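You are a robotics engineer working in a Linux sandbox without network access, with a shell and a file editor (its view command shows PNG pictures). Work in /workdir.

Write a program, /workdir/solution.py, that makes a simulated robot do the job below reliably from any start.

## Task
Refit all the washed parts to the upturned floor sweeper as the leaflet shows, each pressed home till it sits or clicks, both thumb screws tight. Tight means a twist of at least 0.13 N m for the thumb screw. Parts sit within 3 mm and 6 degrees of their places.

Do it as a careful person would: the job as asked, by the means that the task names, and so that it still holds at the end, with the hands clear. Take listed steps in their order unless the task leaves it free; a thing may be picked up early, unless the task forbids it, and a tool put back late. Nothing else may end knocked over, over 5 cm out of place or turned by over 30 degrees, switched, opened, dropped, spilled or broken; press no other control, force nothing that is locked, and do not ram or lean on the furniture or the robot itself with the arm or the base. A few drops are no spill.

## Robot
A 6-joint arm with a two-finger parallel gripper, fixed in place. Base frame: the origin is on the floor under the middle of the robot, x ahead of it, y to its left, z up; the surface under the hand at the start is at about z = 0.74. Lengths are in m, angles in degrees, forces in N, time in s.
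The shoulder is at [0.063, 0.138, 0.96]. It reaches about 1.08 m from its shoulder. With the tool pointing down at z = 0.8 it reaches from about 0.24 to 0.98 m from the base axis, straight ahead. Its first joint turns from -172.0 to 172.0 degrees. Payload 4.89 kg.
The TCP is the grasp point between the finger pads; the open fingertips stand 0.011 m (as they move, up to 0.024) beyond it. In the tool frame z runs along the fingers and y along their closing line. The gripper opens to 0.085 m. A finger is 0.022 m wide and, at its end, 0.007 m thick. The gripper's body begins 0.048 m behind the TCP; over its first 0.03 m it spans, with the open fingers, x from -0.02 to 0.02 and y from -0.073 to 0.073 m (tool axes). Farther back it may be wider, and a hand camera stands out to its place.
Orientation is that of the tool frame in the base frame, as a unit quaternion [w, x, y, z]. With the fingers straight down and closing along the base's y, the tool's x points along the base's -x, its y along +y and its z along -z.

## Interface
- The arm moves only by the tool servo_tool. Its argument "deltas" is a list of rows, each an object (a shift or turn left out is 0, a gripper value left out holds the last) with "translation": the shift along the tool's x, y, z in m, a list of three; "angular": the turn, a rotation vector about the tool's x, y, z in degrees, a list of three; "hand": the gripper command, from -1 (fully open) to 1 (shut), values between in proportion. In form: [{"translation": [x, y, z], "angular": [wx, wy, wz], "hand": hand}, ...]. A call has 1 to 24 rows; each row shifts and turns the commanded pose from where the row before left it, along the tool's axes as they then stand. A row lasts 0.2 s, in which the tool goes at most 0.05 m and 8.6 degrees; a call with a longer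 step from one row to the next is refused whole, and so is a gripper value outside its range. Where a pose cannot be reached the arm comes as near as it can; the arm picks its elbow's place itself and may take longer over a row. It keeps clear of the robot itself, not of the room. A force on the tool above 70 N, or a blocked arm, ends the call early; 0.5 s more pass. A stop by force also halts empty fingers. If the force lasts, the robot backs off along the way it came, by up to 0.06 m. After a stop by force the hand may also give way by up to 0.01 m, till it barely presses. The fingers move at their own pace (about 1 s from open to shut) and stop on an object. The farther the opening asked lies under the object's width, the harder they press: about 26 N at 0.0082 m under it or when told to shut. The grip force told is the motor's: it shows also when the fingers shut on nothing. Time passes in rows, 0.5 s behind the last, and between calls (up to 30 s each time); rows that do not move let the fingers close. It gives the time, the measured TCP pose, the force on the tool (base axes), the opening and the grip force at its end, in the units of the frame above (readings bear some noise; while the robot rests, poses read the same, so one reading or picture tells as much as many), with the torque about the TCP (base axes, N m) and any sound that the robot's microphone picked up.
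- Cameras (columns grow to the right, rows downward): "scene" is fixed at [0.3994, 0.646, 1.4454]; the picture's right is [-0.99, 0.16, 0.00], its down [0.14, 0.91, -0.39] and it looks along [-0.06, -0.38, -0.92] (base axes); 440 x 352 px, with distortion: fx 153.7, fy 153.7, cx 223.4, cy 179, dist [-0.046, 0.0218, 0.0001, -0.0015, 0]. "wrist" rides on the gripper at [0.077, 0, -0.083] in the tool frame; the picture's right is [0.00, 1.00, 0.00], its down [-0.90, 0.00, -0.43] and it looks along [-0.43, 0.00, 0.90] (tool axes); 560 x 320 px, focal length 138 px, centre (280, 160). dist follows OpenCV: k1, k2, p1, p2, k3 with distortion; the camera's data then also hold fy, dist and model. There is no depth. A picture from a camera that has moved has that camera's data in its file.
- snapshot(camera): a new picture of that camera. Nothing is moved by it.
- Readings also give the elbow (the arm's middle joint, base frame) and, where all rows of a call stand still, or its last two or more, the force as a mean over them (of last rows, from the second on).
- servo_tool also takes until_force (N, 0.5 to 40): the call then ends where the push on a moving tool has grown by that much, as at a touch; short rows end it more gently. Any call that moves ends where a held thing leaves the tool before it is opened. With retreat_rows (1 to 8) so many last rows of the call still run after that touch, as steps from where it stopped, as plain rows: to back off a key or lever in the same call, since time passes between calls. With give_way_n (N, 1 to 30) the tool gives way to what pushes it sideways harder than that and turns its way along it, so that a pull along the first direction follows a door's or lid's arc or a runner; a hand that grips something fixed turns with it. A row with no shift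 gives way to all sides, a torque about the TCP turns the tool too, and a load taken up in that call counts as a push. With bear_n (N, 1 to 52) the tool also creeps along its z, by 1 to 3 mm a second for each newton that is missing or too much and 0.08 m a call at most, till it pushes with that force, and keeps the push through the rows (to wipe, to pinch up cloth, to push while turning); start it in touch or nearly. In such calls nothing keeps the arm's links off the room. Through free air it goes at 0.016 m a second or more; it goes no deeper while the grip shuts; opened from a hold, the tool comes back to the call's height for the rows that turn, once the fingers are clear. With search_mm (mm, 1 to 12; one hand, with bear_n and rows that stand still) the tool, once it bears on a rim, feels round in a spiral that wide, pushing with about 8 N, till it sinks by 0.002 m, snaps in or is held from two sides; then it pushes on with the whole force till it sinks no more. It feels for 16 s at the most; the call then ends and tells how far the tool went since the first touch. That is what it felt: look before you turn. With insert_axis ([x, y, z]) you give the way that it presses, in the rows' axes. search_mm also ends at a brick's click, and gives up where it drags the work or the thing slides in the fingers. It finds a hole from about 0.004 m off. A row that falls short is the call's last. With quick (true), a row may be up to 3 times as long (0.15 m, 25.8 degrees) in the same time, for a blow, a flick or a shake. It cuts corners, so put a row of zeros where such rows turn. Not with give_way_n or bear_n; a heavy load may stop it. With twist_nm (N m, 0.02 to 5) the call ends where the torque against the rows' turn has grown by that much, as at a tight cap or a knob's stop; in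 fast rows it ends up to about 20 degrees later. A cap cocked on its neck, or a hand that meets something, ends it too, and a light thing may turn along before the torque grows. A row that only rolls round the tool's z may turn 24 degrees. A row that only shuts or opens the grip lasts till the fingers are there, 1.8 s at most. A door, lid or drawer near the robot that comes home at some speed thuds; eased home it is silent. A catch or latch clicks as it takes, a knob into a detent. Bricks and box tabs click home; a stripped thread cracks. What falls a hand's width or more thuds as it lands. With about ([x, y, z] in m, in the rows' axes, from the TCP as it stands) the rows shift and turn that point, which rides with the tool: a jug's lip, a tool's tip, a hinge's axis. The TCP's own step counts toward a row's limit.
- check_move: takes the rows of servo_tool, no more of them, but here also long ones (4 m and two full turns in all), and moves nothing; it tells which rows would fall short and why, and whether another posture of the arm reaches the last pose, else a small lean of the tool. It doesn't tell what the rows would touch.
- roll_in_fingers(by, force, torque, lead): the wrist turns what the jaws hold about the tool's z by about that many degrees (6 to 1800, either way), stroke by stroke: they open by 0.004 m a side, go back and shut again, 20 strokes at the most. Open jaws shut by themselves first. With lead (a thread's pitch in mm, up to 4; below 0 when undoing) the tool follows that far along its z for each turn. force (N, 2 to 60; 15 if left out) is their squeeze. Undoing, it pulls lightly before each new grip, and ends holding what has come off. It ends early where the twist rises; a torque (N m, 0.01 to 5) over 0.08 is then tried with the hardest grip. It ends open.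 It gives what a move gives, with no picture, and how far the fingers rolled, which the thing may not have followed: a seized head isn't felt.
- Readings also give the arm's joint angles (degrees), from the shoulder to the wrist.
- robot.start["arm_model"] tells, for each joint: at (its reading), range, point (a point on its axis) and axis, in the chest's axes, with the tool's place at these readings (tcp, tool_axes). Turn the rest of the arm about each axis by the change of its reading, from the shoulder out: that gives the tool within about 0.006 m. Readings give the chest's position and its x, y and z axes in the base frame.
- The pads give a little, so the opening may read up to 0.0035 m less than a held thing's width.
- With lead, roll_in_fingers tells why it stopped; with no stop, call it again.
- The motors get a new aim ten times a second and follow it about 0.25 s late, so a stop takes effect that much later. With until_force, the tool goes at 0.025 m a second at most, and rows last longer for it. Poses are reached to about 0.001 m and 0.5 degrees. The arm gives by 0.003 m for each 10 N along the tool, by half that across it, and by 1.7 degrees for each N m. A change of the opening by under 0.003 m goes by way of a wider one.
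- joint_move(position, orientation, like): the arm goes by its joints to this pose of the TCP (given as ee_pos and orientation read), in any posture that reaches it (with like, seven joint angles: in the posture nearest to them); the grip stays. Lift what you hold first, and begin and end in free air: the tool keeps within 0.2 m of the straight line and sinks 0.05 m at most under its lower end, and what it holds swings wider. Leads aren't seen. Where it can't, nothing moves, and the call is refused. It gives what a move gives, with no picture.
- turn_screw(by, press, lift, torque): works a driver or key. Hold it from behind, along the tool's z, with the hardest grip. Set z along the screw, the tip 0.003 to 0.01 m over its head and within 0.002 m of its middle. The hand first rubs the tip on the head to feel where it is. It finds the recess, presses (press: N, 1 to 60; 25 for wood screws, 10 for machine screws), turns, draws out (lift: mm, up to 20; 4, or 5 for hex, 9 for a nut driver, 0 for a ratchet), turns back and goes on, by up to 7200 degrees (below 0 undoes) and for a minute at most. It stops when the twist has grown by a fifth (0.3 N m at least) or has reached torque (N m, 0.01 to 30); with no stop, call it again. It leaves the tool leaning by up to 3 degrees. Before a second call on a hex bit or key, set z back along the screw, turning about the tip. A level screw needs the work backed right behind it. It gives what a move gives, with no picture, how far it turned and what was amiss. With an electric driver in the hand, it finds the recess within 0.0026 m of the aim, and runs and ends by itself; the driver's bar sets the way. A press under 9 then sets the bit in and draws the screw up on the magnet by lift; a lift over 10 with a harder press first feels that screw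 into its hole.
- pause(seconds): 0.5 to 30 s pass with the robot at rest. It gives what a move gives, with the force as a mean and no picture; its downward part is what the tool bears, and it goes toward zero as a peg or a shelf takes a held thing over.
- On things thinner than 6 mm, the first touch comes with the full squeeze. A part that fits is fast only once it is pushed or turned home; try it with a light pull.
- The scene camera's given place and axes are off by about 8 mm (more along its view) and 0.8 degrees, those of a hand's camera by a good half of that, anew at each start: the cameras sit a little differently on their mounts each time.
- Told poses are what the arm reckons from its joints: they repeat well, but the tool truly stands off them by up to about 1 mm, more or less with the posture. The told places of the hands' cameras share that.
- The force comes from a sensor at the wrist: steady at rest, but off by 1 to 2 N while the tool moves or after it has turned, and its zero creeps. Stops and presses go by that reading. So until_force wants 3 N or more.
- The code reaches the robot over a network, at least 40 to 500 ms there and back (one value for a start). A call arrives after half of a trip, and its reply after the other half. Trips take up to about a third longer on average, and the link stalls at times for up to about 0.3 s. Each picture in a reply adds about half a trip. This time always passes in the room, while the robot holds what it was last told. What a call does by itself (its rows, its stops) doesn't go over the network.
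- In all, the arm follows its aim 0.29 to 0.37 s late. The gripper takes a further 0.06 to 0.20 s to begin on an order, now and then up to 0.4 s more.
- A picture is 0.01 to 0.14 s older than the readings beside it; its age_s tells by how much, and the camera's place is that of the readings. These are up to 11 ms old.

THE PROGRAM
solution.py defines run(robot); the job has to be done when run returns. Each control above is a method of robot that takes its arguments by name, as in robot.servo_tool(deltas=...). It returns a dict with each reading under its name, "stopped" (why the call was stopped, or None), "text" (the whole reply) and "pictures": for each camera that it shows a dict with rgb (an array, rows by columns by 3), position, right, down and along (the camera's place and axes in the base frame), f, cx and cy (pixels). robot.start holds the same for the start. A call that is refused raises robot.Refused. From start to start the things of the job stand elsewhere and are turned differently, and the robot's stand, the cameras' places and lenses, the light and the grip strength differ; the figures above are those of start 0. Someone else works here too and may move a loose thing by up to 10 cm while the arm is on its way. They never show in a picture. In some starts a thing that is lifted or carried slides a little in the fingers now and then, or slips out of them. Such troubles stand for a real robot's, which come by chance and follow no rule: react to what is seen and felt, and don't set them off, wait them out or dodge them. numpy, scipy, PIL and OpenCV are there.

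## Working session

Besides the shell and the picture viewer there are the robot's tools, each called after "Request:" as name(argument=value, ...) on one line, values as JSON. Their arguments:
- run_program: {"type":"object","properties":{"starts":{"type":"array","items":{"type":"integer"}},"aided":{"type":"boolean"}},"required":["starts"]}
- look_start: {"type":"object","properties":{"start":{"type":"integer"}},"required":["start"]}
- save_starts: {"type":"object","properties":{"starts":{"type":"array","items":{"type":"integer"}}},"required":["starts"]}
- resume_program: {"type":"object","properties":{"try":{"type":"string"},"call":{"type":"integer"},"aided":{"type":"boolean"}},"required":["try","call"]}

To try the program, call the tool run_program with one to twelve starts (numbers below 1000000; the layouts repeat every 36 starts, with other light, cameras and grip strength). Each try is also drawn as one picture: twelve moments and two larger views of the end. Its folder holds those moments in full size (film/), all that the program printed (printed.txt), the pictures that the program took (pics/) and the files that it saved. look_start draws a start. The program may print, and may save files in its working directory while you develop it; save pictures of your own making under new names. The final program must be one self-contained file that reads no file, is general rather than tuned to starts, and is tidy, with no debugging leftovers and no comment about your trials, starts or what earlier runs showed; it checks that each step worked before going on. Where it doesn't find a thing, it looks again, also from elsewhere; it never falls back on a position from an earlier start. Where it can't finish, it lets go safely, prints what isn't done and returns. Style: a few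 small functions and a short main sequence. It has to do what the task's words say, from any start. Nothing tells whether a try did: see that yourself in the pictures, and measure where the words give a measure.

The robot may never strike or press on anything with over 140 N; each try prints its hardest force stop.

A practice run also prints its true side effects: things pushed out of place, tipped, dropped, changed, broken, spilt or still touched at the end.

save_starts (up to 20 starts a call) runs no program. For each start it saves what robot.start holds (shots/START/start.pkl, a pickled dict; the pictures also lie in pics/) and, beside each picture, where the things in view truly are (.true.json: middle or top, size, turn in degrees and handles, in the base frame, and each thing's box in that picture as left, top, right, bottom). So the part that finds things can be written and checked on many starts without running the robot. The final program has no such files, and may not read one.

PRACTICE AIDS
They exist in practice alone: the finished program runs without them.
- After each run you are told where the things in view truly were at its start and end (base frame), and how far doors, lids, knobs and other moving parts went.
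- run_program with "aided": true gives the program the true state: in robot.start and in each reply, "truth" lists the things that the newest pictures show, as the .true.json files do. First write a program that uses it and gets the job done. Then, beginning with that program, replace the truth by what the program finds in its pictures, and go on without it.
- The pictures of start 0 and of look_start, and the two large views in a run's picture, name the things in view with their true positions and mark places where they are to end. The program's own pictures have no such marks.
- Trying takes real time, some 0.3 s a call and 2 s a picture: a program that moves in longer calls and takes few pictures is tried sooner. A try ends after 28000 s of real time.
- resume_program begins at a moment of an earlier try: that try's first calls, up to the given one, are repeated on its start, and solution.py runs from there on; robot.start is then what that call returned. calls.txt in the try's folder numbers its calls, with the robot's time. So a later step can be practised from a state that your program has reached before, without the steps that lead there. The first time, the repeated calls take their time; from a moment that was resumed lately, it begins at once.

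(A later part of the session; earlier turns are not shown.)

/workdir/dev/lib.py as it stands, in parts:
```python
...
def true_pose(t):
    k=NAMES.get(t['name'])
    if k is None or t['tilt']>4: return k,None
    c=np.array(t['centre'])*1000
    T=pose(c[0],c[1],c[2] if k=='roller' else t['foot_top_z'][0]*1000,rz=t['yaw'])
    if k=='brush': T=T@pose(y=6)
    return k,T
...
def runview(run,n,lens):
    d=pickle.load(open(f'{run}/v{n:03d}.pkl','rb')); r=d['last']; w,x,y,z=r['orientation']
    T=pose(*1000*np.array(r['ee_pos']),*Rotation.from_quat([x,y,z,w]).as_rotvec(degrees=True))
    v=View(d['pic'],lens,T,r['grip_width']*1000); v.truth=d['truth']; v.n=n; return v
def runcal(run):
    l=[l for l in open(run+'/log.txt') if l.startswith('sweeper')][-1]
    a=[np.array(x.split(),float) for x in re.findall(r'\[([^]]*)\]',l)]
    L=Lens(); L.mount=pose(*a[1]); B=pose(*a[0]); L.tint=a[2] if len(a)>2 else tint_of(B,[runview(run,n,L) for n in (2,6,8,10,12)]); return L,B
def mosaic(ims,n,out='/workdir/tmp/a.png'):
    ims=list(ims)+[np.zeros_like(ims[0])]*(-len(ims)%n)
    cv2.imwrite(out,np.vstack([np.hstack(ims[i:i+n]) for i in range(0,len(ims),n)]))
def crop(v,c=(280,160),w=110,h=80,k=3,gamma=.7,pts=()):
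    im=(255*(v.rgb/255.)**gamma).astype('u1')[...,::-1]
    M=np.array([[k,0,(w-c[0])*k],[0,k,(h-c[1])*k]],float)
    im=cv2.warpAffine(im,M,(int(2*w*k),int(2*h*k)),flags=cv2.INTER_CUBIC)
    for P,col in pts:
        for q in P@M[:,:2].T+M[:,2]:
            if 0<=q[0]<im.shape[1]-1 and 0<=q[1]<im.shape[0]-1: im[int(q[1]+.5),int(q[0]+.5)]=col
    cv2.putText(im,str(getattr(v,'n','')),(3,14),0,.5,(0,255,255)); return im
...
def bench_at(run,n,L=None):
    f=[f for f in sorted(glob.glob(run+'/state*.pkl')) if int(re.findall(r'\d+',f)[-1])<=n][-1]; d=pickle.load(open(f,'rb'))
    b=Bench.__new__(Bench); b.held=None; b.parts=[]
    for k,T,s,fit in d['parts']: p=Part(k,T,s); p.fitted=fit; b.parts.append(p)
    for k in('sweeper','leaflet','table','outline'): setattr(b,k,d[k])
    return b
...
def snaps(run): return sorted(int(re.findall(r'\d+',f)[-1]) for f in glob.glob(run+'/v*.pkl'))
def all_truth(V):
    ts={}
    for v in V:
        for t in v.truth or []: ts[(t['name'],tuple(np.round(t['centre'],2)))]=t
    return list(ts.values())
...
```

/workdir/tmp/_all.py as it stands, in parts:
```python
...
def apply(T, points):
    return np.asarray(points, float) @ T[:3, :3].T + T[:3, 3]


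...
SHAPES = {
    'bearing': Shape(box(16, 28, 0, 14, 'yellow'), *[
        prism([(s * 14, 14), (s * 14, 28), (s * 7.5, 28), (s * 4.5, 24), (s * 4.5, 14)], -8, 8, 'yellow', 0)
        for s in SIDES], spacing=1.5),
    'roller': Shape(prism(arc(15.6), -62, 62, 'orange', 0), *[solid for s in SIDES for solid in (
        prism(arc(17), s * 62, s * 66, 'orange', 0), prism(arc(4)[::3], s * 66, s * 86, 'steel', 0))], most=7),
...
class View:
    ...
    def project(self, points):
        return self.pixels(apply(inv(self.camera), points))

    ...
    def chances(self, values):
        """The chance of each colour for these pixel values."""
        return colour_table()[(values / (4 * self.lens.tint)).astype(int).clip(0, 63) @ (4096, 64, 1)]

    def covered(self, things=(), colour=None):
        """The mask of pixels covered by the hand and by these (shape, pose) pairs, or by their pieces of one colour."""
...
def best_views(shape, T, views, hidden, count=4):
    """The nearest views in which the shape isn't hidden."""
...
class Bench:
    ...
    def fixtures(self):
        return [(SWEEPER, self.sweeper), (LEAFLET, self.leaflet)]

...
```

```bash
cd /workdir && cat src/40_arm.py src/50_bench.py
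```

```text
# ---------------------------------------------------------------- the arm

DOWN = pose(ry=180)
AXIS = np.array([60.0, 0.0, 960.0])  # where the first two joints' axes meet
UPPER_ARM, FOREARM, WRIST_SIDE, WRIST_OUT, WRIST_TO_TCP = 425.0, 392.0, 134.0, 100.0, 242.0


class Trouble(Exception):
    """Something didn't work."""


def bearing_of(point):
    return np.degrees(np.arctan2(point[1] - AXIS[1], point[0] - AXIS[0]))


def split(T):
    """A tool pose as its place, its lean (a level rotation vector) and its spin relative to the arm."""
    lean = swing((0, 0, -1), T[:3, 2])
    yaw = yaw_of(pose(0, 0, 0, *-lean) @ T @ DOWN)
    return np.r_[T[:3, 3], lean[:2], wrap(yaw - bearing_of(T[:3, 3]) + 13)]


def join(x, y, z, lean_x, lean_y, spin):
    return pose(x, y, z, lean_x, lean_y) @ pose(rz=spin + bearing_of((x, y)) - 13) @ DOWN


def between(A, B, step=45.0, turn=7.0):
    """Poses from after A up to B, along which the last joint doesn't wind up."""
    a, b = split(A), split(B)
    swing = abs(b[5] - a[5] + bearing_of(b) - bearing_of(a)) + norm(b[3:5] - a[3:5])
    count = int(max(norm(b[:3] - a[:3]) / step, swing / turn)) + 1
    yaws = np.linspace(a[5] + bearing_of(a), b[5] + bearing_of(b), count + 1)
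    return [join(*p[:5], yaw - bearing_of(p)) for p, yaw in zip(np.linspace(a, b, count + 1), yaws)][1:]


def wrist_points(T):
    """Points along the axes of the wrist and forearm with the tool at T, or None if T is out of easy reach."""
    wrist = T[:3, 3] - WRIST_TO_TCP * T[:3, 2] - AXIS
    if norm(wrist[:2]) < 250:
        return None
    first = np.arctan2(wrist[1], wrist[0]) - np.arcsin(WRIST_SIDE / norm(wrist[:2]))
    side = np.array([-np.sin(first), np.cos(first), 0])
    out = unit(np.cross(T[:3, 2], side))
    end = wrist - WRIST_OUT * out - WRIST_SIDE * side
    span = norm(end)
    if not 150 < span < UPPER_ARM + FOREARM - 8 or out @ T[:3, 0] > 0.96 or abs(split(T)[5]) > 172:
        return None
    along = (UPPER_ARM ** 2 - FOREARM ** 2 + span ** 2) / (2 * span)
    elbow = (end * along + np.cross(end, side) * np.sqrt(UPPER_ARM ** 2 - along ** 2)) / span
    bend = wrist - WRIST_OUT * out
    links = [(wrist + 140 * T[:3, 2], wrist - 25 * T[:3, 2]), (wrist, bend - 25 * out), (bend, end - 25 * side), (end, (end + elbow) / 2)]
    return AXIS + np.vstack([np.linspace(a, b, 7) for a, b in links])


class Arm:
    """The robot's controls in terms of poses, with its latest readings."""

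    def __init__(self, robot):
        self.robot, self.lens, self.heard = robot, Lens(), ''
        self.read(robot.start)

    def read(self, reply):
        w, x, y, z = reply['orientation']
        self.T = pose(*1000 * np.array(reply['ee_pos']), *Rotation.from_quat([x, y, z, w]).as_rotvec(degrees=True))
        self.aim, self.opening, self.force = self.T, 1000 * reply['grip_width'], np.array(reply['force'])
        self.heard += str(reply.get('heard', ''))
        return reply

    def follow(self, poses, opening=None, **options):
        """Run through the poses; gives why a feeling move ended early, or None."""
        for first in range(0, len(poses), 24):
            batch = poses[first:first + 24]
            steps = [inv(A) @ B for A, B in zip([self.aim] + batch, batch)]
            rows = [{'translation': (step[:3, 3] / 1000).tolist(), 'angular': turn_of(step).tolist()} for step in steps]
            if opening is not None:
                rows[0]['hand'] = float(np.clip(1 - opening / 42.5, -1, 1))
            stopped = self.read(self.robot.servo_tool(deltas=rows, **options))['stopped']
            if stopped and ('left the tool' in stopped or not options):
                raise Trouble(stopped)
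            if stopped or 'bear_n' in options:
                return stopped
            lag = inv(batch[-1]) @ self.T
            self.aim = batch[-1] @ pose(*0.4 * lag[:3, 3], *0.4 * turn_of(lag)) if norm(lag[:3, 3]) < 5 else self.T
        return None

    def go(self, T, opening=None, step=45.0, **options):
        return self.follow(between(self.aim, T, step) + [T], opening, **options)

    def feel(self, T, force, step=3.0):
        """Creep to T; gives whether a push of this force stopped the hand."""
        return bool(self.go(T, step=max(step, norm(T[:3, 3] - self.aim[:3, 3]) / 22), until_force=force))

    def grip(self, opening):
        self.follow([self.aim] * 2, opening)

    def look(self):
        return View(self.robot.snapshot(camera='wrist')['pictures']['wrist'], self.lens, self.T, self.opening)
# ---------------------------------------------------------------- the bench: what stands where

SNUG = 0.03  # slack for a pose that is known to be level and on the table


class Part:
    def __init__(self, kind, T, score=1.0):
        if kind == 'roller':
            T = pose(*T[:3, 3], rz=yaw_of(T)) @ pose(ry=-np.degrees(np.arcsin(T[2, 0])))
        self.kind, self.shape, self.T, self.score = kind, SHAPES[kind], T, score
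        self.fitted, self.pressed, self.grip, self.failed, self.moves = False, False, None, [], 0

    @property
    def centre(self):
        return apply(self.T, self.shape.middle)

    @property
    def doubt(self):
        """Below 0 if the part is surely there. The larger it is, the less likely it has tipped over."""
        return SURE.get(self.kind, 0.7) + min((self.shape.reach / 140) ** 2, 0.18) * (1 - self.T[2, 2]) - self.score

    def overlaps(self, other):
        return 'tray' not in (self.kind, other.kind) and any(
            (a.shape.distance(a.T, apply(b.T, b.shape.points[::5])) < 4).mean() > 0.3 for a, b in ((self, other), (other, self)))


class Bench:
    """The arm and the things around it."""

    def __init__(self, robot):
        self.arm, self.parts, self.table = Arm(robot), [], pose(rz=-90)
        self.sweeper = self.leaflet = self.outline = self.held = self.in_hand = None

    def fixtures(self):
        return [(SWEEPER, self.sweeper), (LEAFLET, self.leaflet)]

    def near(self, point, reach, but=None):
        """The shapes and poses of the parts within reach of a point."""
        return [(p.shape, p.T) for p in self.parts if p is not but and norm(p.T[:3, 3] - point) < reach + p.shape.radius]

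    def aloft(self, points):
        """How far points stay from the table and the sweeper's body."""
        body = np.maximum(SWEEPER.distance(self.sweeper, points), -HOLLOWS.distance(self.sweeper, points))
        return np.minimum(body, points[:, 2] - TABLE_Z)

    def room(self, shape, T, but=None):
        """How far a shape at pose T stays from the table, the sweeper and the parts."""
        points = apply(T, shape.points)
        points = points[points[:, 2] < TABLE_Z + 125]
        gaps = [[25.0], self.aloft(points)]
        for other, place in self.near(T[:3, 3], shape.radius, but):
            gaps += [other.distance(place, points), shape.distance(T, apply(place, other.corners))]
        return np.concatenate(gaps).min()

    def load(self):
        """Points all over the hand and what it holds, in the tool's frame."""
        held = [apply(self.in_hand, self.held.shape.corners)] if self.held else []
        return np.vstack([hand_shape(70).points[::3], CAMERA.points[::2]] + held)

    def off_leaflet(self, points):
        across, up, before = apply(inv(self.leaflet @ SHEET), points).T
        return norm(np.c_[abs(across) - 210, up - 300, before].clip(0)).min()

    def allows(self, T):
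        """Whether the arm reaches a pose and keeps off the leaflet there."""
        wrist = wrist_points(T)
        if wrist is None or wrist[7:, 2].min() < TABLE_Z + 95:
            return False
        return self.leaflet is None or self.off_leaflet(wrist) > 52 and self.off_leaflet(apply(T, self.load())) > 6

    def clears(self, T):
        """Whether the hand and what it holds pass over the parts."""
        loads = [(self.held.shape, T @ self.in_hand)] if self.held else []
        return all(self.room(shape, place, self.held) > 2 for shape, place in loads + [(hand_shape(85), T)])

    def route(self, A, B):
        """Poses from A to B that rise over the parts and go round the leaflet."""
        if norm(split(A) - split(B)) < 15:
            return between(A, B) + [B]
        ceiling = 18 + max([TABLE_Z + PLATE + 10] + [apply(p.T, p.shape.corners)[:, 2].max() for p in self.parts if p is not self.held])
        back = -(self.table if self.leaflet is None else self.leaflet)[:2, 1]
        for ways_in in sorted(product(range(0, 400, 70), repeat=2), key=sum):
            a, b = (shifted(T, *by * back, max(0, ceiling - apply(T, self.load())[:, 2].min())) for T, by in zip((A, B), ways_in))
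            up, over, down = ([] if np.allclose(P, Q) else between(P, Q, 30 if self.held else 45) for P, Q in ((A, a), (a, b), (b, B)))
            slanting = (up if ways_in[0] else []) + (down if ways_in[1] else [])
            if all(map(self.allows, (up + over + down)[1:])) and all(map(self.clears, slanting)):
                return up + [a] + over + [b] + down + [B]
        raise Trouble('no way round the leaflet')

    def travel(self, T, opening=85):
        self.arm.follow(self.route(self.arm.aim, T), opening)

    def look_from(self, x, y, height, spin, lean=0.0):
        """A picture from over this spot, or from as near to it as the arm may go."""
        out = pose(rz=bearing_of((x, y)))[:2, :2]
        poses = (join(*(x, y) - by * out[:, 0], TABLE_Z + height, *-lean * out[:, 1], spin) for by in range(0, 600, 20))
        self.travel(next(filter(self.allows, poses), self.arm.aim))
        return self.arm.look()

    def find_sweeper(self):
        """Find the sweeper and the leaflet, and learn the hand camera's mount and tint on the sweeper's plate."""
        arm, pictures = self.arm, self.arm.robot.start['pictures']
        ahead = np.array([480, 250, TABLE_Z + PLATE])
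        hints = [match_pattern(sweeper_pattern(), [view], ahead, 400, range(0, 360, 15), 14)
                 for view in (View(pictures['scene'], Lens()), View(pictures['wrist'], arm.lens, arm.T))]
        spots = [T[:3, 3] for _, T in sorted(hints, key=lambda hint: -hint[0])]
        for spot in spots + [apply(pose(rz=a), (600, 0, ahead[2])) for a in (40, 15, -10, 65)]:
            views = [self.look_from(*spot[:2], 260, 13)]
            score, T = match_pattern(sweeper_pattern(), views, spot, 180, range(0, 360, 15), 12)
            if score > 0.58:
                break
        else:
            raise Trouble('the sweeper is nowhere to be seen')
        x, y = T[:2, 3]
        out = pose(x, y, TABLE_Z, rz=bearing_of((x, y)) - 90)
        leaning = self.look_from(*apply(out, (0, -30, 0))[:2], 210, 13, 35)
        for spin, height, back, lean in ((-110, 150, 25, 0), (13, 110, 30, 18), (130, 150, 25, 0), (70, 115, -10, -15)):
            arm.go(join(x, y, TABLE_Z + height, 0, 0, spin) @ pose(-back, ry=-lean))
            views.append(arm.look())
        arm.lens.tint = tint_of(T, views)
        slack = (10, 10, 0.01, 0.01, 0.01, 5)
        T, _ = fit_edges(SWEEPER, T, views, slack, (10, 8, 5, 3), lens=arm.lens)
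        bare = join(*apply(T, (-70, -35, tip_depth(0))), 0, 0, 70)
        arm.go(shifted(bare, z=15), 0)
        if arm.feel(shifted(bare, z=-15), 4, 1.5):
            T[2, 3] = arm.T[2, 3] - tip_depth(0)
        self.sweeper, share = fit_edges(SWEEPER, T, views, slack, (3, 2, 2), lens=arm.lens)
        log('sweeper', share, vec(self.sweeper), vec(arm.lens.mount), arm.lens.tint)
        yaws = yaw_of(out) + np.arange(-45, 46, 9)
        self.leaflet = match_pattern(leaflet_pattern(), [leaning], apply(out, (0, 250, 0)), 220, yaws, 14)[1]
        self.table = out @ pose(rz=wrap(yaw_of(self.leaflet) - yaw_of(out)) / 2)

    def track(self, view, others=()):
        """Update the sweeper's pose, and that of the fitted parts, from a view."""
        fitted = [part for part in self.parts if part.fitted]
        shape, slack = assembly(len(fitted)), (5, 5, 0.05, 0.01, 0.01, 2)
        T, share = fit_edges(shape, self.sweeper, [view], slack, (3, 2, 1.5), others)
        if share < 0.45:
            moved_to = match_pattern(sweeper_pattern(), [view], T[:3, 3], 120, yaw_of(T) + np.arange(-45, 46, 9), 8)[1]
            fits = [fit_edges(shape, start, [view], slack, (14, 9, 5, 3, 2, 1.5), others) for start in (self.sweeper, moved_to)]
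            T, share = max((T, share + 0.1), *fits, key=lambda fit: fit[1])
        log('track', share, vec(inv(self.sweeper) @ T))
        for part in fitted:
            part.T = T @ inv(self.sweeper) @ part.T
        self.sweeper = T

    def floor(self, kind, points):
        """These points, brought to the height at which a part would rest there: on the sweeper, the tray or the table."""
        points = points * (1, 1, 0) + (0, 0, TABLE_Z)
        stands = [(SWEEPER, self.sweeper, PLATE)] + [(p.shape, p.T, IN_TRAY.get(kind, 20)) for p in self.parts if p.kind == 'tray']
        points[..., 2] += np.max([height * (shape.distance(T, points + (0, 0, 10)) < 0) for shape, T, height in stands], 0)
        return points

    def on_sweeper(self, part):
        return self.floor(part.kind, part.centre)[2] == TABLE_Z + PLATE

    def check(self, kind, T, views, but=None):
        """The part that the views show near pose T, resting or propped up by something, with a score that tells how surely."""
        shape, fits = SHAPES[kind], [Part(kind, T, 0.0)]
        others = self.fixtures() + self.near(T[:3, 3], shape.radius + 20, but)
        views = best_views(shape, T, views, self.fixtures())
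        for start, give in [(shape.settled(T, self.floor(kind, apply(T, shape.middle))[2]), SNUG), (T, 6.0)][:len(views)]:
            if give == SNUG or any(other.distance(place, apply(T, shape.points)).min() < 2 for other, place in others):
                P, share = fit_edges(shape, start, views, (10, 10, give, give, give, 15), (6, 4, 2, 1.5), others)
                sunk = max(0, -3 - self.aloft(apply(P, shape.points)).min())
                fits.append(Part(kind, P, share + likeness(shape, P, views, others) - 0.2 * (give > SNUG) - 0.04 * sunk))
        return max(fits, key=lambda part: part.score)

    def plan(self, views, but=None):
        plan = Plan(views, [(LEAFLET, self.leaflet)])
        for shape, T in [(SWEEPER, self.sweeper)] + self.near(AXIS, FAR, but):
            plan.explain(shape, T)
        return plan

    def recheck(self, part, views):
        """Update a loose part's pose from new views; gives whether it's still there."""
        guesses = self.plan(views, part).guesses(part.kind, self.floor(part.kind, part.centre), 1 + self.on_sweeper(part))
        fits = [self.check(part.kind, T, views, part) for _, T in [(0, part.T)] + guesses]
        seen = min(fits, key=lambda fit: fit.doubt - 0.08 * (fit is fits[0]))
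        log('recheck', part.kind, seen.score, vec(inv(part.T) @ seen.T), truth(self, part.kind, seen.T))
        part.score = seen.score  # log
        if seen.doubt > (0.4 if self.on_sweeper(seen) else 0.2):
            return False
        part.T = seen.T
        return True

    def missing(self):
        kinds = [step[0] for step in STEPS] + ['tray']
        return [kind for kind in SHAPES if kinds.count(kind) > sum(part.kind == kind for part in self.parts)]

    def spot(self, views, frame, width, depth):
        """Add the missing parts that the views show within so far of a frame's origin."""
        plan, xs, ys = self.plan(views), np.arange(-width, width, CELL), np.arange(-depth, depth, CELL)
        cells = apply(shifted(frame, z=TABLE_Z - frame[2, 3]), grid(xs, ys, [0])).reshape(len(xs), len(ys), 3)
        self.outline = plan.table_outline(cells) if self.outline is None else self.outline
        mask = np.reshape([cv2.pointPolygonTest(self.outline, (x, y), False) > 0 for x, y, _ in cells.reshape(-1, 3)], cells.shape[:2])
        for effort, count, doubt in ((0, 4, -0.3), (0, 14, -0.15), (0, 14, 0), (1, 6, 0), (2, 2, 0)):
            found = []
            for kind in self.missing():
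                points = plan.blobs(SHAPES[kind], self.floor(kind, cells), mask, count)
                guesses = sorted([guess for point in points for guess in plan.guesses(kind, point, effort)], key=lambda g: -g[0])
                found += [self.check(kind, T, views) for _, T in guesses[:count + 4 * effort]]
            for part in sorted(found, key=lambda p: p.doubt):
                if part.doubt < doubt and part.kind in self.missing() and not any(map(part.overlaps, self.parts)):
                    log('found', effort, part.kind, part.score, vec(part.T), truth(self, part.kind, part.T))
                    self.parts.append(part)
                    plan.explain(part.shape, part.T)

    def survey(self, shift=0.0):
        """Look the table over for the missing parts."""
        right = [(90, -130, 0), (380, -50, -90), (400, 190, -90), (330, 330, 90), (330, 70, 90)]
        views = [self.look_from(*apply(self.table, (x + shift, y, 0))[:2], 210, 13 + spin)
                 for x, y, spin in [(-x, y, -spin) for x, y, spin in right[::-1]] + right]
        self.leaflet, _ = fit_edges(LEAFLET, self.leaflet, views, (10, 10, SNUG, SNUG, SNUG, 4), (6, 4, 2), [(SWEEPER, self.sweeper)])
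        self.spot(views, self.table @ pose(y=90), 660, 400)

    def search(self, point):
        """Look afresh at the loose parts round a point, and for those that are missing."""
        over = pose(*point, rz=bearing_of(point))
        views = [self.look_from(*apply(over, (x, y, 0))[:2], 190, 13 + spin) for x, y, spin in ((10, -20, 80), (-10, 0, 0), (10, 20, -80))]
        for part in [p for p in self.parts if not p.fitted and p.kind != 'tray' and norm((p.centre - point)[:2]) < 120]:
            if not self.recheck(part, views):
                self.parts.remove(part)
        self.spot(views, over, 260, 260)

    def loose(self, kind):
        """The nearest loose part of this kind."""
        for shift in (50, -50, None):
            parts = [part for part in self.parts if part.kind == kind and not part.fitted]
            if parts:
                return min(parts, key=lambda part: norm(part.centre - AXIS))
            if shift:
                self.survey(shift)
        raise Trouble(f'no {kind} is to be seen')

    def free_spots(self, part):
        """Spots on the table, to either side of the sweeper, with room for this part and the hand."""
        points = apply(self.table, grid(np.arange(-480, 481, 20), np.arange(-200, 201, 20), [8]))
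        gaps = [shape.distance(T, points) for shape, T in self.near(AXIS, FAR, part)] + [
            SWEEPER.distance(self.sweeper, points) - 20, LEAFLET.distance(self.leaflet, points) - 40, 900 - norm((points - AXIS)[:, :2]),
            [cv2.pointPolygonTest(self.outline, tuple(point[:2]), True) for point in points]]
        merit = np.min(gaps, 0).clip(max=part.shape.radius + 60) - 0.03 * norm(points - part.centre)
        return [half[m.argmax()] for half, m in zip(np.array_split(points, 2), np.array_split(merit, 2))]
```

```bash
cd /workdir && cat src/60_handle.py src/70_steps.py
```

```text
# ---------------------------------------------------------------- choosing a grip

BITE = 5.0  # how far the fingertips reach beyond the middle of a pinch
HOVER = 55.0
Move = namedtuple('Move', 'grip goal final')  # a final goal is in the sweeper's frame; any other is a rest on the table


class Grip:
    """A way to hold a part: the tool's pose in the part's frame, and the width between the pads.

    A skewed grip comes at the part turned about the upright; the part turns into line as the fingers shut.
    """

    def __init__(self, rank, pinch, flip, lean, slide, skew, play):
        middle, self.width = pinch
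        self.rank, self.skew, self.cost = rank, skew, abs(slide) + 2 * abs(skew) + 2 * (10 - play)
        self.gape = min(85, self.width + play + abs(skew))
        self.pads = pose(slide, 0, tip_depth(self.width) - BITE)
        self.tool, self.approach = (middle @ pose(rz=flip + by) @ DOWN @ pose(ry=lean) @ inv(self.pads) for by in (0, skew))

    def fits(self, shape):
        return all(hand_shape(round(opening)).distance(T, shape.points).min() > gap
                   for T, opening, gap in ((self.tool, self.width + 3, 0), (self.approach, self.gape, 1.5)))

    def likeness(self, other):
        """The cost of resembling a grip that has failed."""
        return max(0, 40 - norm(turn_of(inv(self.approach) @ other.approach)) - 4 * abs(self.gape - other.gape))

    def cramp(self, bench, part, tool, opening):
        """The cost of too little room for the hand with the fingers up to this wide."""
        return cramp(min(bench.room(shape, tool, part) for shape in (hand_shape(round(self.width)), hand_shape(round(opening)), CAMERA)))


@lru_cache(maxsize=None)
def grips_of(kind):
    top = SHAPES[kind].corners[:, 2].max()
    pinches = [(pose(rz=turn) @ pose(offset, 0, height), width) for offset, height, turn, width in PINCHES[kind]]
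    pinches += [(pose(z=top / 2, rx=90 * s), top) for s in SIDES]  # from foot to top, for a part that lies on its side
    gapes = [(0, 4.5)] + [(skew, 10) for skew in ([0] if kind == 'screw' else range(-36, 37, 12))]
    return [Grip(0 if kind in TURNS else rank, pinch, flip, lean, slide, *gape) for (rank, pinch), flip, lean, slide, gape
            in product(enumerate(pinches), (0, 180), range(-140, 141, 10), (0, -6, 6), gapes)]


def lean_of(tool):
    return np.degrees(np.arccos(np.clip(-tool[2, 2], -1, 1)))


def strain(tool):
    return lean_of(tool) + 300 * abs(tool[2, 1]) + max(0, abs(split(tool)[5]) - 90) / 20


def cramp(room):
    return 30 * max(0, 0.5 - room)


def flips_left(kind, T):
    """How many quarter turns in the hand a part that lies like this needs to stand upright."""
    level = any(abs((T @ pose(rz=pinch[2]))[2, 1]) < 0.4 for pinch in PINCHES[kind])
    return 0 if T[2, 2] > 0.7 else 1 if T[2, 2] > -0.7 and level else 2


def rests(bench, part):
    """Poses on the table that bring the part nearer to being fitted, each with its cost."""
    spots, now = bench.free_spots(part), flips_left(part.kind, part.T)
    for rest in attitudes(part.kind):
        flips = flips_left(part.kind, rest)
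        cost = 100 * (1 + flips + part.moves * (flips >= now))
        for spot, yaw in product(spots * (flips <= now), range(0, 360, 45)):
            goal = pose(*spot[:2], TABLE_Z, rz=yaw) @ rest
            yield cost + 0.02 * norm(spot - part.centre) + cramp(bench.room(part.shape, shifted(goal, z=8), part) - 7), goal


def holds(part):
    """The grips that suit the way the part lies, the best first, each with its cost."""
    tools = [(part.T @ grip.approach, grip) for grip in grips_of(part.kind)]
    return sorted([(grip.cost + strain(T) + sum(map(grip.likeness, part.failed)), grip)
                   for T, grip in tools if T[2, 2] < -0.47 and abs(T[2, 1]) < 0.4], key=lambda hold: hold[0])


def taking_cost(bench, part, grip):
    tool = part.T @ grip.approach
    if bench.held:
        return 0
    return grip.cramp(bench, part, tool, grip.gape) if within_reach(bench, tool) and grip.fits(part.shape) else FAR


def within_reach(bench, tool):
    return all(bench.allows(shifted(tool, z=z)) for z in (0, HOVER / 2, HOVER))


def ending_cost(part, grip, tool, final):
    """The cost of letting go at this tool pose. Only a screw goes into its place at a slant; the way to a rest wants a deep hold."""
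    if not final:
        return strain(tool) + 2 * norm((grip.tool @ grip.pads)[:3, 3] - part.shape.middle)
    return FAR if grip.skew or lean_of(tool) > (42 if part.kind == 'screw' else 12) else 2 * strain(tool) + 10 * grip.rank


def choose(bench, part, grips, step=None):
    """The best move for a part: to its place in this step if there's a good grip for that, else to a rest on the table."""
    goals = [(0, bench.sweeper @ pose(*step.place), step.inside - 1, True)] if step else []
    goals += [(cost, goal, 3, False) for cost, goal in sorted(rests(bench, part), key=lambda rest: rest[0])]
    turns = np.array([pose(rz=turn) for turn in range(0, 360, TURNS.get(part.kind, 180))])
    least, best = FAR, None
    for cost, grip in grips:
        cost += taking_cost(bench, part, grip) if cost < least else 0
        for extra, goal, lift, final in [goal for goal in goals if cost + goal[0] < least]:
            for turn in turns[(goal @ turns @ grip.tool)[:, 2, 2] < -0.6]:
                tool = shifted(goal @ turn @ grip.tool, z=lift)
                total = cost + extra + ending_cost(part, grip, tool, final)
                if total < least and within_reach(bench, tool):
                    total += grip.cramp(bench, part, tool, grip.width + 4 if final else grip.gape)
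                    if total < least:
                        least, best = total, Move(grip, (pose(*step.place) if final else goal) @ turn, final)
    if not best:
        raise Trouble(f'no way to hold the {part.kind}')
    log('grip', part.kind, least, best.final, vec(best.grip.tool @ DOWN), vec(best.goal))
    bench.cost = least  # log
    return best
# ---------------------------------------------------------------- handling a part

def inspect(bench, part):
    """Look at the part from close by and from two sides."""
    x, y, z = bench.floor(part.kind, part.centre)
    spin = next((split(part.T @ grip.approach)[5].clip(-120, 120) for _, grip in holds(part)), 0)
    views = [bench.look_from(x, y, z - TABLE_Z + 115, spin - np.copysign(turn, spin)) for turn in (100, 0)]
    note(bench, 'close', kind=part.kind, T=part.T)  # log
    if not bench.recheck(part, views):
        raise Trouble('it is no longer where it was')


def take(bench, part, move):
    arm, grip, tool = bench.arm, move.grip, part.T @ move.grip.approach
    part.failed.append(grip)
    bench.travel(shifted(tool, z=HOVER), grip.gape)
    arm.feel(tool, 6, 5)
    if arm.T[2, 3] > tool[2, 3] + BITE + 1:
        raise Trouble('something is in the way of the fingers')
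    arm.grip(0)
    x, _, z = apply(inv(arm.T @ grip.pads), (tool @ grip.pads)[:3, 3])
    log('in hand', x, z)
    if arm.opening < 1:
        raise Trouble('the fingers missed it')
    bench.held, bench.in_hand, part.grip = part, pose(x, 0, z) @ inv(grip.tool), grip
    if bench.on_sweeper(part) and arm.feel(shifted(arm.aim, z=25), 12):
        let_go(bench, 4)
        raise Trouble('it is stuck')
    arm.go(shifted(tool, z=HOVER), step=20)
    if move.final and not -3 < arm.opening - grip.width < 1.2:
        raise Trouble('it sits askew in the fingers')
    part.failed.pop()
    part.pressed = False


def carry(bench, T):
    """Bring the held part to pose T."""
    bench.travel(T @ inv(bench.in_hand), None)
    if bench.arm.opening < 1:
        raise Trouble('it slipped out of the fingers')


def let_go(bench, by):
    part, bench.held = bench.held, None
    part.T = bench.arm.T @ bench.in_hand
    bench.arm.grip(bench.arm.opening + by)


def set_down(bench, move):
    arm, part = bench.arm, bench.held
    carry(bench, shifted(move.goal, z=25))
    arm.feel(shifted(arm.aim, z=-30), 4)
    let_go(bench, move.grip.gape - arm.opening)
    part.T = part.shape.settled(part.T, TABLE_Z)
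    arm.go(shifted(arm.aim, z=HOVER))


def fit_in_hand(shape, T, view, pads):
    """The held part's true pose: it may have slid along the pads or turned between them."""
    fits = []
    for start, slack, odds in [(pose(), (1, 0.3, 0.05, 0.05, 0.05, 0.3), 1.0),
                               *[(pose(x), (3, 0.3, 0.05, 0.05, 0.05, 0.3), 0.9) for x in (-6, -3, 3, 6)],
                               *[(pose(z=2, ry=tilt), (3, 0.3, 3, 0.05, 4, 0.3), 0.62) for tilt in (-16, -8, 0, 8, 16)]]:
        P, share = fit_edges(shape, pads @ start @ inv(pads) @ T, [view], slack, (4, 3, 2, 1.5), pivot=pads)
        fits.append((odds * (share + 0.1), P))
    log('hand', np.array([f[0] for f in fits]))
    return max(fits, key=lambda fit: fit[0])[1]


def aim(bench, step, move):
    """Hold the part over its place, and see both how it sits in the fingers and where the sweeper stands."""
    arm, shape = bench.arm, bench.held.shape
    for _ in range(3):
        carry(bench, shifted(bench.sweeper @ move.goal, z=step.entry + 15))
        view = arm.look()
        note(bench, 'aim', kind=step.kind, T=arm.T @ bench.in_hand, pads=arm.T @ move.grip.pads, sweeper=bench.sweeper)  # log
        T = fit_in_hand(shape, arm.T @ bench.in_hand, view, arm.T @ move.grip.pads)
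        log('slid', vec(inv(arm.T @ bench.in_hand) @ T), truth(bench, step.kind, T))
        bench.in_hand = inv(arm.T) @ T
        bench.track(view, [(shape, T)])
        off = inv(bench.sweeper @ move.goal) @ T
        if norm(off[:2, 3]) < 8 and norm(turn_of(off)) < 5:
            return


def insert(bench, step, move):
    """Lower the held part into its place, feeling round where it meets a rim, and let go of it there."""
    arm, part = bench.arm, bench.held
    arm.heard = ''
    for search in (2.5, 4, 6):
        aim(bench, step, move)
        tool = bench.sweeper @ move.goal @ inv(bench.in_hand)
        heights = np.arange(1.5, step.inside - 1, 0.5)
        end = next((h for h in heights if not move.grip.cramp(bench, part, shifted(tool, z=h), move.grip.width + 6)), heights[-1])
        arm.go(shifted(tool, z=step.entry + 4))
        if arm.feel(shifted(tool, z=end), 5, 2) and arm.T[2, 3] > tool[2, 3] + end + 1:
            arm.feel(shifted(tool, z=end), 8, 2)
        log('end', end, 'off', vec(inv(bench.sweeper @ move.goal) @ arm.T @ bench.in_hand))
        if arm.T[2, 3] > tool[2, 3] + step.inside:
            arm.follow([arm.aim] * 2, bear_n=9, search_mm=search, insert_axis=(-arm.T[2, :3]).tolist())
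            log('off', vec(inv(bench.sweeper @ move.goal) @ arm.T @ bench.in_hand))
        if arm.T[2, 3] < tool[2, 3] + step.inside:
            let_go(bench, 4)
            part.T = bench.sweeper @ move.goal
            arm.go(shifted(arm.aim, z=45))
            return
        arm.go(shifted(arm.aim, z=15))
    raise Trouble('it would not go in')


def over_top(bench, step, along, opening):
    """The upright tool pose at which the fingertips are level with the top of the fitted part."""
    T = bench.sweeper @ pose(*step.place) @ pose(along, 0, step.top + tip_depth(opening))
    poses = [T @ pose(rz=turn) @ DOWN for turn in range(0, 360, 180 if step.kind == 'bearing' else 90)]
    return min(poses, key=lambda P: abs(split(P)[5] - split(bench.arm.aim)[5]) + FAR * (not bench.allows(P)))


def press_home(bench, step):
    """Press on the part till it sits at its height and, if it's one that clicks, has clicked."""
    arm, opening = bench.arm, 14 if step.kind == 'bearing' else 0
    arm.grip(opening)
    for force in (20, 35):
        proud = []
        for along in step.presses:
            T = over_top(bench, step, along, opening)
            above = shifted(T, z=step.inside + 8)
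            arm.go(above)
            arm.feel(shifted(T, z=-14), force, 5)
            if arm.T[2, 3] > T[2, 3] + 2 and len(step.presses) == 1:
                arm.follow([arm.aim] * 2, bear_n=force, search_mm=force / 5)
            proud.append(arm.T[2, 3] - T[2, 3])
            arm.go(above)
        log('proud', np.array(proud), arm.heard)
        seated = -3 < min(proud) and max(proud) < 2
        if seated and (step.kind not in CLICKING or 'snap' in arm.heard or force > 20):
            return
    raise Trouble(f'it stands {max(proud):.0f} mm proud')


def tighten(bench, step):
    """Turn a thumb screw that stands in its hole till it is tight."""
    arm = bench.arm
    arm.grip(35)
    head = over_top(bench, step, 0, 24)[:3, 3]
    arm.go(join(*head + (0, 0, 12), 0, 0, split(arm.T)[5]))
    for _ in range(6):
        arm.feel(join(*head - (0, 0, 6), 0, 0, split(arm.T)[5]), 6)
        stopped = arm.read(arm.robot.roll_in_fingers(by=1800, force=20, torque=0.18, lead=0.8))['stopped']
        if stopped:
            break
    arm.go(shifted(arm.aim, z=25))
    if 'torque asked for' not in str(stopped):
        raise Trouble(f'it did not come tight: {stopped}')


def in_place(bench, step, part):
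    off = inv(bench.sweeper @ pose(*step.place)) @ part.T
    return norm(off[:2, 3]) < 4 and off[2, 3] < step.inside and off[2, 2] > 0.99 and (part.kind in TURNS or abs(off[1, 0]) < 0.1)


def attempt(bench, step, part):
    """Fit the part, or else lay it down so that it is easier to take."""
    inspect(bench, part)
    if part.pressed or not in_place(bench, step, part):
        move = choose(bench, part, holds(part), None if bench.on_sweeper(part) else step)
        take(bench, part, move)
        if not move.final:
            part.moves += 1
            return set_down(bench, move)
        insert(bench, step, move)
    part.pressed = True
    (tighten if step.kind == 'screw' else press_home)(bench, step)
    part.fitted = True


def recover(bench, step, part):
    """After a mishap: put down what is held, draw back and look where things are now."""
    arm = bench.arm
    arm.go(shifted(arm.aim, z=25), step=6)
    if bench.held:
        part.T = arm.T @ bench.in_hand
        if arm.opening > 1:
            set_down(bench, choose(bench, part, [(0, part.grip)]))
        part.T, bench.held = part.shape.settled(part.T, bench.floor(part.kind, part.centre)[2]), None
    bench.search(part.centre)


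def refit(bench, step):
    """Do one step of the leaflet, trying again after any mishap."""
    for _ in range(10):
        part = bench.loose(step.kind)
        log('=====', step.kind, vec(part.T))
        for action in (attempt, recover, recover):
            try:
                action(bench, step, part)
                break
            except Trouble as trouble:
                print(f'{step.kind}: {trouble}')
                log('TROUBLE', trouble)
        if part.fitted or bench.held:
            break
    if not part.fitted:
        raise Trouble(f'the {step.kind} could not be fitted')


def stand_clear(bench):
    arm = bench.arm
    if bench.held:
        arm.feel(shifted(arm.aim, z=TABLE_Z - arm.T[2, 3]), 4)
        let_go(bench, 10)
    arm.go(shifted(arm.aim, z=60))
    arm.grip(85)


def run(robot):
    robot = Spy(robot)  # log
    bench, to_do = Bench(robot), list(STEPS)
    try:
        bench.find_sweeper()
        bench.survey()
        log('missing', bench.missing())
        while to_do:
            keep(bench)  # log
            refit(bench, to_do[0])
            to_do.pop(0)
        print('All parts are fitted and both screws are tight.')
    except (Trouble, robot.Refused) as trouble:
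        print(f'Stopped: {trouble}. Not fitted:', ', '.join(step.kind for step in to_do))
    stand_clear(bench)
    final(bench)  # log
```

```bash
cd /workdir && cat dev/lib.py dev/t_survey.py two py lg trb show dev/sub.py dev/stat.py dev/t_close.py; nproc; ls runs | tail -30; df -h . | tail -1
```

```text
import glob,pickle,sys,json,time,os
src='\n\n'.join(open(f).read() for f in sorted(glob.glob('/workdir/src/*.py')))
open('/workdir/tmp/_all.py','w').write(src)
exec(compile(src,'/workdir/tmp/_all.py','exec'))
np.set_printoptions(precision=2,suppress=True,linewidth=170)
NAMES={'roller bearing':'bearing','brush roller':'roller','battery pack':'battery','battery cover':'cover','pleated filter':'filter','wheel unit':'wheel','corner brush':'brush','thumb screw':'screw','roller guard':'guard','wiper strip':'wiper','front caster':'caster','dust cup':'cup','dust cup lid':'lid'}
def vec(T): return np.r_[T[:3,3],turn_of(T)]
def mkview(d,mount):
    t=d['told']
    v=View(dict(rgb=d['rgb'],right=t[:3,0],down=t[:3,1],along=t[:3,2],position=t[:3,3]/1000,f=d['f'],cx=280,cy=160),mount,d['tool'],d.get('opening',85.))
    v.tag=d.get('tag'); v.truth=d.get('truth'); return v
def true_pose(t):
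    k=NAMES.get(t['name'])
    if k is None or t['tilt']>4: return k,None
    c=np.array(t['centre'])*1000
    T=pose(c[0],c[1],c[2] if k=='roller' else t['foot_top_z'][0]*1000,rz=t['yaw'])
    if k=='brush': T=T@pose(y=6)
    return k,T
def surveys():
    for f in sorted(glob.glob('/workdir/runs/009_*/survey.pkl')):
        d=pickle.load(open(f,'rb')); d['name']=f.split('/')[-2]; L=Lens(); L.mount=d['mount']; d['lens']=L; d['views']=[mkview(v,L) for v in d['views']]; L.tint=tint_of(d['body'],d['views'][:6])
        yield d
def log(*a):
    if os.environ.get('V'): print(*[round(float(x),2) if isinstance(x,(float,np.floating)) else x for x in a])
import re
def runview(run,n,lens):
    d=pickle.load(open(f'{run}/v{n:03d}.pkl','rb')); r=d['last']; w,x,y,z=r['orientation']
    T=pose(*1000*np.array(r['ee_pos']),*Rotation.from_quat([x,y,z,w]).as_rotvec(degrees=True))
    v=View(d['pic'],lens,T,r['grip_width']*1000); v.truth=d['truth']; v.n=n; return v
def runcal(run):
    l=[l for l in open(run+'/log.txt') if l.startswith('sweeper')][-1]
    a=[np.array(x.split(),float) for x in re.findall(r'\[([^]]*)\]',l)]
    L=Lens(); L.mount=pose(*a[1]); B=pose(*a[0]); L.tint=a[2] if len(a)>2 else tint_of(B,[runview(run,n,L) for n in (2,6,8,10,12)]); return L,B
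def mosaic(ims,n,out='/workdir/tmp/a.png'):
    ims=list(ims)+[np.zeros_like(ims[0])]*(-len(ims)%n)
    cv2.imwrite(out,np.vstack([np.hstack(ims[i:i+n]) for i in range(0,len(ims),n)]))
def crop(v,c=(280,160),w=110,h=80,k=3,gamma=.7,pts=()):
    im=(255*(v.rgb/255.)**gamma).astype('u1')[...,::-1]
    M=np.array([[k,0,(w-c[0])*k],[0,k,(h-c[1])*k]],float)
    im=cv2.warpAffine(im,M,(int(2*w*k),int(2*h*k)),flags=cv2.INTER_CUBIC)
    for P,col in pts:
        for q in P@M[:,:2].T+M[:,2]:
            if 0<=q[0]<im.shape[1]-1 and 0<=q[1]<im.shape[0]-1: im[int(q[1]+.5),int(q[0]+.5)]=col
    cv2.putText(im,str(getattr(v,'n','')),(3,14),0,.5,(0,255,255)); return im
def notes(tag,pat='runs/01[4-9]_*',kinds=None):
    for run in sorted(glob.glob('/workdir/'+pat)):
        if not os.path.exists(run+'/log.txt'): continue
        L,B=runcal(run)
        for f in sorted(glob.glob(f'{run}/{tag}*.pkl')):
            d=pickle.load(open(f,'rb')); n=int(re.findall(r'\d+',f)[-1])
            if kinds and d['kind'] not in kinds: continue
            d.update(run=run,n=n,lens=L,view=runview(run,n,L),B=B); yield d
def edges(v,shape,T,others=()): return visible_edges(shape,T,v,others)[1]
def bench_at(run,n,L=None):
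    f=[f for f in sorted(glob.glob(run+'/state*.pkl')) if int(re.findall(r'\d+',f)[-1])<=n][-1]; d=pickle.load(open(f,'rb'))
    b=Bench.__new__(Bench); b.held=None; b.parts=[]
    for k,T,s,fit in d['parts']: p=Part(k,T,s); p.fitted=fit; b.parts.append(p)
    for k in('sweeper','leaflet','table','outline'): setattr(b,k,d[k])
    return b
def true_of(v,kind,T):
    ts=[t for t in v.truth or [] if NAMES.get(t['name'])==kind]
    return min(ts,key=lambda t:norm(np.array(t['centre'])*1000-T[:3,3])) if ts else None
def snaps(run): return sorted(int(re.findall(r'\d+',f)[-1]) for f in glob.glob(run+'/v*.pkl'))
def all_truth(V):
    ts={}
    for v in V:
        for t in v.truth or []: ts[(t['name'],tuple(np.round(t['centre'],2)))]=t
    return list(ts.values())
def truth(*a): return ''
NAMES['roller holder']='tray'
def err(p,ts):
    k=p.kind; ts=[t for t in ts if NAMES.get(t['name'])==k]
    if not ts: return None
    t=min(ts,key=lambda t:norm(np.array(t['centre'])*1000-p.centre)); c=SHAPES[k].corners; mid=(c.min(0)+c.max(0))/2
    e=apply(inv(p.T),np.array(t['centre'])*1000)-mid
    if k=='brush': e=np.array([norm(e[:2]+mid[:2])-6,0,e[2]])
    if k=='tray': e=e*(1,.5,0)
    yaw=0 if k in('screw','brush') or t['tilt']>30 and k!='roller' else wrap(t['yaw']-yaw_of(p.T),180)
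    return e,yaw,np.degrees(np.arccos(np.clip(p.T[2,2],-1,1)))-(t['tilt'] if k!='roller' or t['tilt']<9 else 0)
def odd(p,ts,lim=2.6):
    r=err(p,ts)
    if r is None: return f'| {p.kind}? {p.score:.2f}' if p.doubt>-.15 else ''
    e,y,t=r
    return f'| {p.kind} {p.score:.2f} {e.round().astype(int)} y{y:.0f} t{t:.0f}' if norm(e)>lim or abs(y)>1.5*lim or abs(t)>lim or p.doubt>-.08 else ''
from dev.lib import *
def data():
    if sys.argv[2]=='old':
        for d in surveys():
            b=Bench.__new__(Bench); b.sweeper=d['body']; b.leaflet=d['leaf']; b.table=pose(*b.sweeper[:3,3],rz=bearing_of(b.sweeper[:3,3])-90); yield d['name'],b,d['views']
    for run in sorted(glob.glob('runs/'+sys.argv[2])):
        L,B=runcal(run); yield run[5:],bench_at(run,99999 if 0 else min(int(re.findall(r'\d+',f)[-1]) for f in glob.glob(run+'/state*'))),[runview(run,n,L) for n in snaps(run)[6:16]]
for n,(name,b,V) in enumerate(data()):
    if n%2!=int(sys.argv[1]): continue
    t=time.time(); b.parts=[]; b.outline=None
    b.spot(V,b.table@pose(y=90),660,400); ts=all_truth(V)
    print(name,round(time.time()-t),b.missing(),*[odd(p,ts,5) for p in b.parts],flush=True)
    plan=b.plan(V); xs,ys=np.arange(-660,660,4),np.arange(-400,400,4); cells=apply(b.table@pose(y=90),grid(xs,ys,[0])).reshape(len(xs),len(ys),3)
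    for k in b.missing():
        bl=np.array(plan.blobs(SHAPES[k],b.floor(k,cells),np.reshape([cv2.pointPolygonTest(b.outline, (x, y), False) > 0 for x, y, _ in cells.reshape(-1, 3)], cells.shape[:2]),14))
        cs=[np.array(t['centre'])*1000 for t in ts if NAMES.get(t['name'])==k] or [p.centre for f in sorted(glob.glob(f'runs/{name}/state*'))[:14] for p in bench_at('runs/'+name,int(f[-7:-4])).parts if p.kind==k and not p.fitted][-1:]
        for c in cs:
            if any(p.kind==k and norm(p.centre-c)<20 for p in b.parts): continue
            i=norm((bl-c)[:,:2]).argmin(); G=plan.guesses(k,bl[i],0)
            print('   ',k,apply(inv(b.table),c).round(),'rank',i,(bl[i]-c).round(),[((T[:2,3]-c[:2]).round().tolist(),round(float(b.check(k,T,V).score),2),round(_)) for _,T in G],sorted([round(s) for p in bl for s,_ in plan.guesses(k,p,0)])[::-1][:6])
#!/bin/bash
s=$1; shift; ./py $s 0 "$@" > tmp/s0.txt 2>&1 &  ./py $s 1 "$@" > tmp/s1.txt 2>&1; wait; cat tmp/s0.txt tmp/s1.txt | tr -s ' '
#!/bin/bash
PYTHONPATH=$PYTHONPATH:/workdir OMP_NUM_THREADS=1 OPENBLAS_NUM_THREADS=1 exec python3 "$@"
#!/bin/bash
# compact log
sed -E "s/\{'stopped in row [0-9]+': \"[^\"]*\"(, )?/{/; s/stopped in row ([0-9]+): the force on the tool changed by as much as was asked; the commanded pose now lies on the row's line, as far along as the tool got/STOP\1/; s/'mean force': \[[^]]*\]//; s/\{\}//; s/  +/ /g; s/\[ /[/g; s/ \]/]/g; s/'//g" $1/log.txt
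#!/bin/bash
# tr RUN nth [before] [after]: log lines around the nth TROUBLE
./lg runs/$1 | sed -E 's/ servo//; s/until_force: /uf/; s/ g [0-9.]+ ?/ /' > tmp/l.txt
n=$(grep -n TROUBLE tmp/l.txt | sed -n ${2}p | cut -d: -f1)
sed -n "$((n-${3:-10})),$((n+${4:-0}))p" tmp/l.txt | grep -v snap | cut -c1-170
#!/bin/bash
# show run n n n ...  (full frames)
cd /workdir; ./py - "$@" <<'P'
from dev.lib import *
L=Lens(); mosaic([crop(runview(sys.argv[1],int(n),L),w=280,h=160,k=1 if len(sys.argv)>4 else 1.5) for n in sys.argv[2:]],3 if len(sys.argv)>4 else len(sys.argv)-2)
P
def sub(f,a,b):
    f='/workdir/src/'+f if '/' not in f else f
    s=open(f).read(); assert s.count(a)==1,(f,a,s.count(a)); open(f,'w').write(s.replace(a,b))
def between(f,a,b,new):
    f='/workdir/src/'+f if '/' not in f else f
    s=open(f).read(); i=s.index(a); j=s.index(b,i) if b else len(s); open(f,'w').write(s[:i]+new+s[j:])
import re,glob,sys,numpy as np
from collections import defaultdict
P=defaultdict(list);S=defaultdict(list);TR=defaultdict(list)
for f in sorted(glob.glob(f'/workdir/runs/{sys.argv[1]}/log.txt')):
    k=None
    for l in open(f):
        if l.startswith('====='): k=l.split()[1]
        if l.startswith('proud'): P[k].append('/'.join(f'{float(x):.1f}' for x in re.search(r'\[(.*?)\]',l)[1].split())+'*'*('snap' in l))
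        if 'search_mm' in l: S[k].append(f.split('start')[1].split('/')[0]+':'+re.search(r"search_mm': ([\d.]+)",l)[1])
        if l.startswith('track'): TR[k].append(float(l.split()[1]))
for k in P: print(k,*P[k][:22],'| search',*S[k],f'| track {min(TR[k]):.2f} {np.median(TR[k]):.2f}')
print('screw search',*S['screw'])
from dev.lib import *
# re-run the inspect fit on logged close views; print errors against truth
from collections import defaultdict
res=defaultdict(list); t0=time.time()
for run in sorted(glob.glob('runs/'+sys.argv[2]))[int(sys.argv[1])::2]:
  for d in notes('close',run,sys.argv[3:]):
    v=d['view']; k=d['kind']; n=d['n']
    V=[runview(run,m,d['lens']) for m in snaps(run) if n-3<=m<n]+[v]
    t=true_of(v,k,d['T'])
    if not t or norm(np.array(t['centre'])*1000-d['T'][:3,3])>45: continue
    b=bench_at(run,n); me=min([p for p in b.parts if p.kind==k and not p.fitted],key=lambda p:norm(p.T[:3,3]-d['T'][:3,3]),default=Part(k,d['T']))
    me.T=d['T']; b.recheck(me,V); o=odd(me,[t])
    res[run[-7:]].append((norm(err(me,[t])[0]),me.score,o and o+f' #{n}'))
for r,l in res.items(): print(r,f'mean {np.mean([x[0] for x in l]):.1f} score {np.mean([x[1] for x in l]):.2f}',*[x[2] for x in l])
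print('s each',round((time.time()-t0)/sum(map(len,res.values())),1))
2
009_start15
009_start16
009_start18
009_start20
009_start23
009_start3
009_start30
009_start4
009_start44
009_start9
010_start0
011_start0
011_start2
012_start15
013_start18
013_start8
014_start18
014_start20
015_start1
015_start11
015_start12
015_start16
015_start18
015_start3
015_start5
015_start8
016_start1
016_start22
016_start31
016_start5
/dev/vda        252G  3.1G   79G   4% /
```

```bash
cd /workdir && time ./two dev/t_survey.py '01[56]_*'
```

```text
015_start1 31 ['cover'] | roller 1.04 [ 1 -3 5] y0 t0 
 cover [-250. 69. 7.] rank 0 [-19. 25. -7.] [] []
015_start12 18 [] 
015_start18 19 [] | filter 0.80 [-1 1 0] y-9 t0 | filter 0.68 [ 0 1 -1] y-11 t0 
015_start5 26 [] | cover 0.77 [-2 0 0] y0 t0 | filter 0.56 [2 1 0] y12 t0
016_start1 27 ['cover'] | roller 1.02 [ 1 -3 5] y0 t0 
 cover [-250. 69. 7.] rank 0 [-19. 25. -7.] [] []
016_start31 22 ['cup'] 
 cup [319. 146. 17.] rank 1 [ 8. -5. -17.] [] [211, 153, 98, 15]
015_start11 33 ['caster'] 
 caster [-489. -49. 17.] rank 16 [ 7. 9. -17.] [([-3.0, 1.0], 0.63, 15)] [69, 68, 68, 53, 52, 51]
015_start16 21 [] | caster 0.78 [1 0 0] y-0 t0
015_start3 16 [] 
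015_start8 16 [] | screw 0.74 [ 8 -8 -4] y0 t-91
016_start22 15 [] 
016_start5 25 [] | cover 0.78 [-1 0 0] y0 t0 | filter 0.57 [ 2 0 -1] y12 t0
real	2m27.114s
user	4m21.524s
sys	0m12.997s
```

```bash
cd /workdir && cat > dev/t_x.py <<'E'
from dev.lib import *
ims=[]
for run,k in (('runs/016_start1','cover'),('runs/016_start31','cup')):
    L,B=runcal(run); V=[runview(run,n,L) for n in snaps(run)[6:16]]; b=bench_at(run,min(int(re.findall(r'\d+',f)[-1]) for f in glob.glob(run+'/state*')))
    t=[t for t in all_truth(V) if NAMES.get(t['name'])==k][0]; T=true_pose(t)[1]; S=SHAPES[k]
    for v in best_views(S,T,V,b.fixtures(),4):
        c=v.project(apply(T,S.middle)); ims.append(crop(v,c,50,40,3,1))
        m=v.covered([(S,T)])&~v.covered(); m=cv2.erode(m.astype('u1'),np.ones((5,5)))>0
        print(k,v.n,np.percentile(v.smooth[m],[10,50,90],axis=0).round().tolist(),v.chances(v.smooth[m]).mean(0))
mosaic(ims,4)
E
./py dev/t_x.py
```

```text
cover 16 [[15.0, 10.0, 6.0], [82.0, 66.0, 52.0], [117.0, 97.0, 82.0]] [0.36 0.27 0.36 0.   0.   0.   0.   0.   0.   0.63]
cover 21 [[51.0, 40.0, 30.0], [77.0, 66.0, 56.0], [115.0, 89.0, 70.0]] [0.31 0.28 0.4  0.   0.   0.   0.   0.   0.   0.68]
cover 18 [[5.0, 4.0, 2.0], [16.0, 12.0, 9.0], [62.0, 49.0, 39.0]] [0.38 0.6  0.01 0.   0.   0.   0.   0.   0.   0.61]
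cover 25 [[21.0, 14.0, 8.0], [40.0, 35.0, 29.0], [137.0, 105.0, 71.0]] [0.49 0.47 0.01 0.   0.01 0.01 0.   0.   0.   0.48]Traceback (most recent call last):
  File "/workdir/dev/t_x.py", line 5, in <module>
    t=[t for t in all_truth(V) if NAMES.get(t['name'])==k][0]; T=true_pose(t)[1]; S=SHAPES[k]
      ~~~~~~~~~~~~~~~~~~~~~~~~~~~~~~~~~~~~~~~~~~~~~~~~~~~~^^^
IndexError: list index out of range
```

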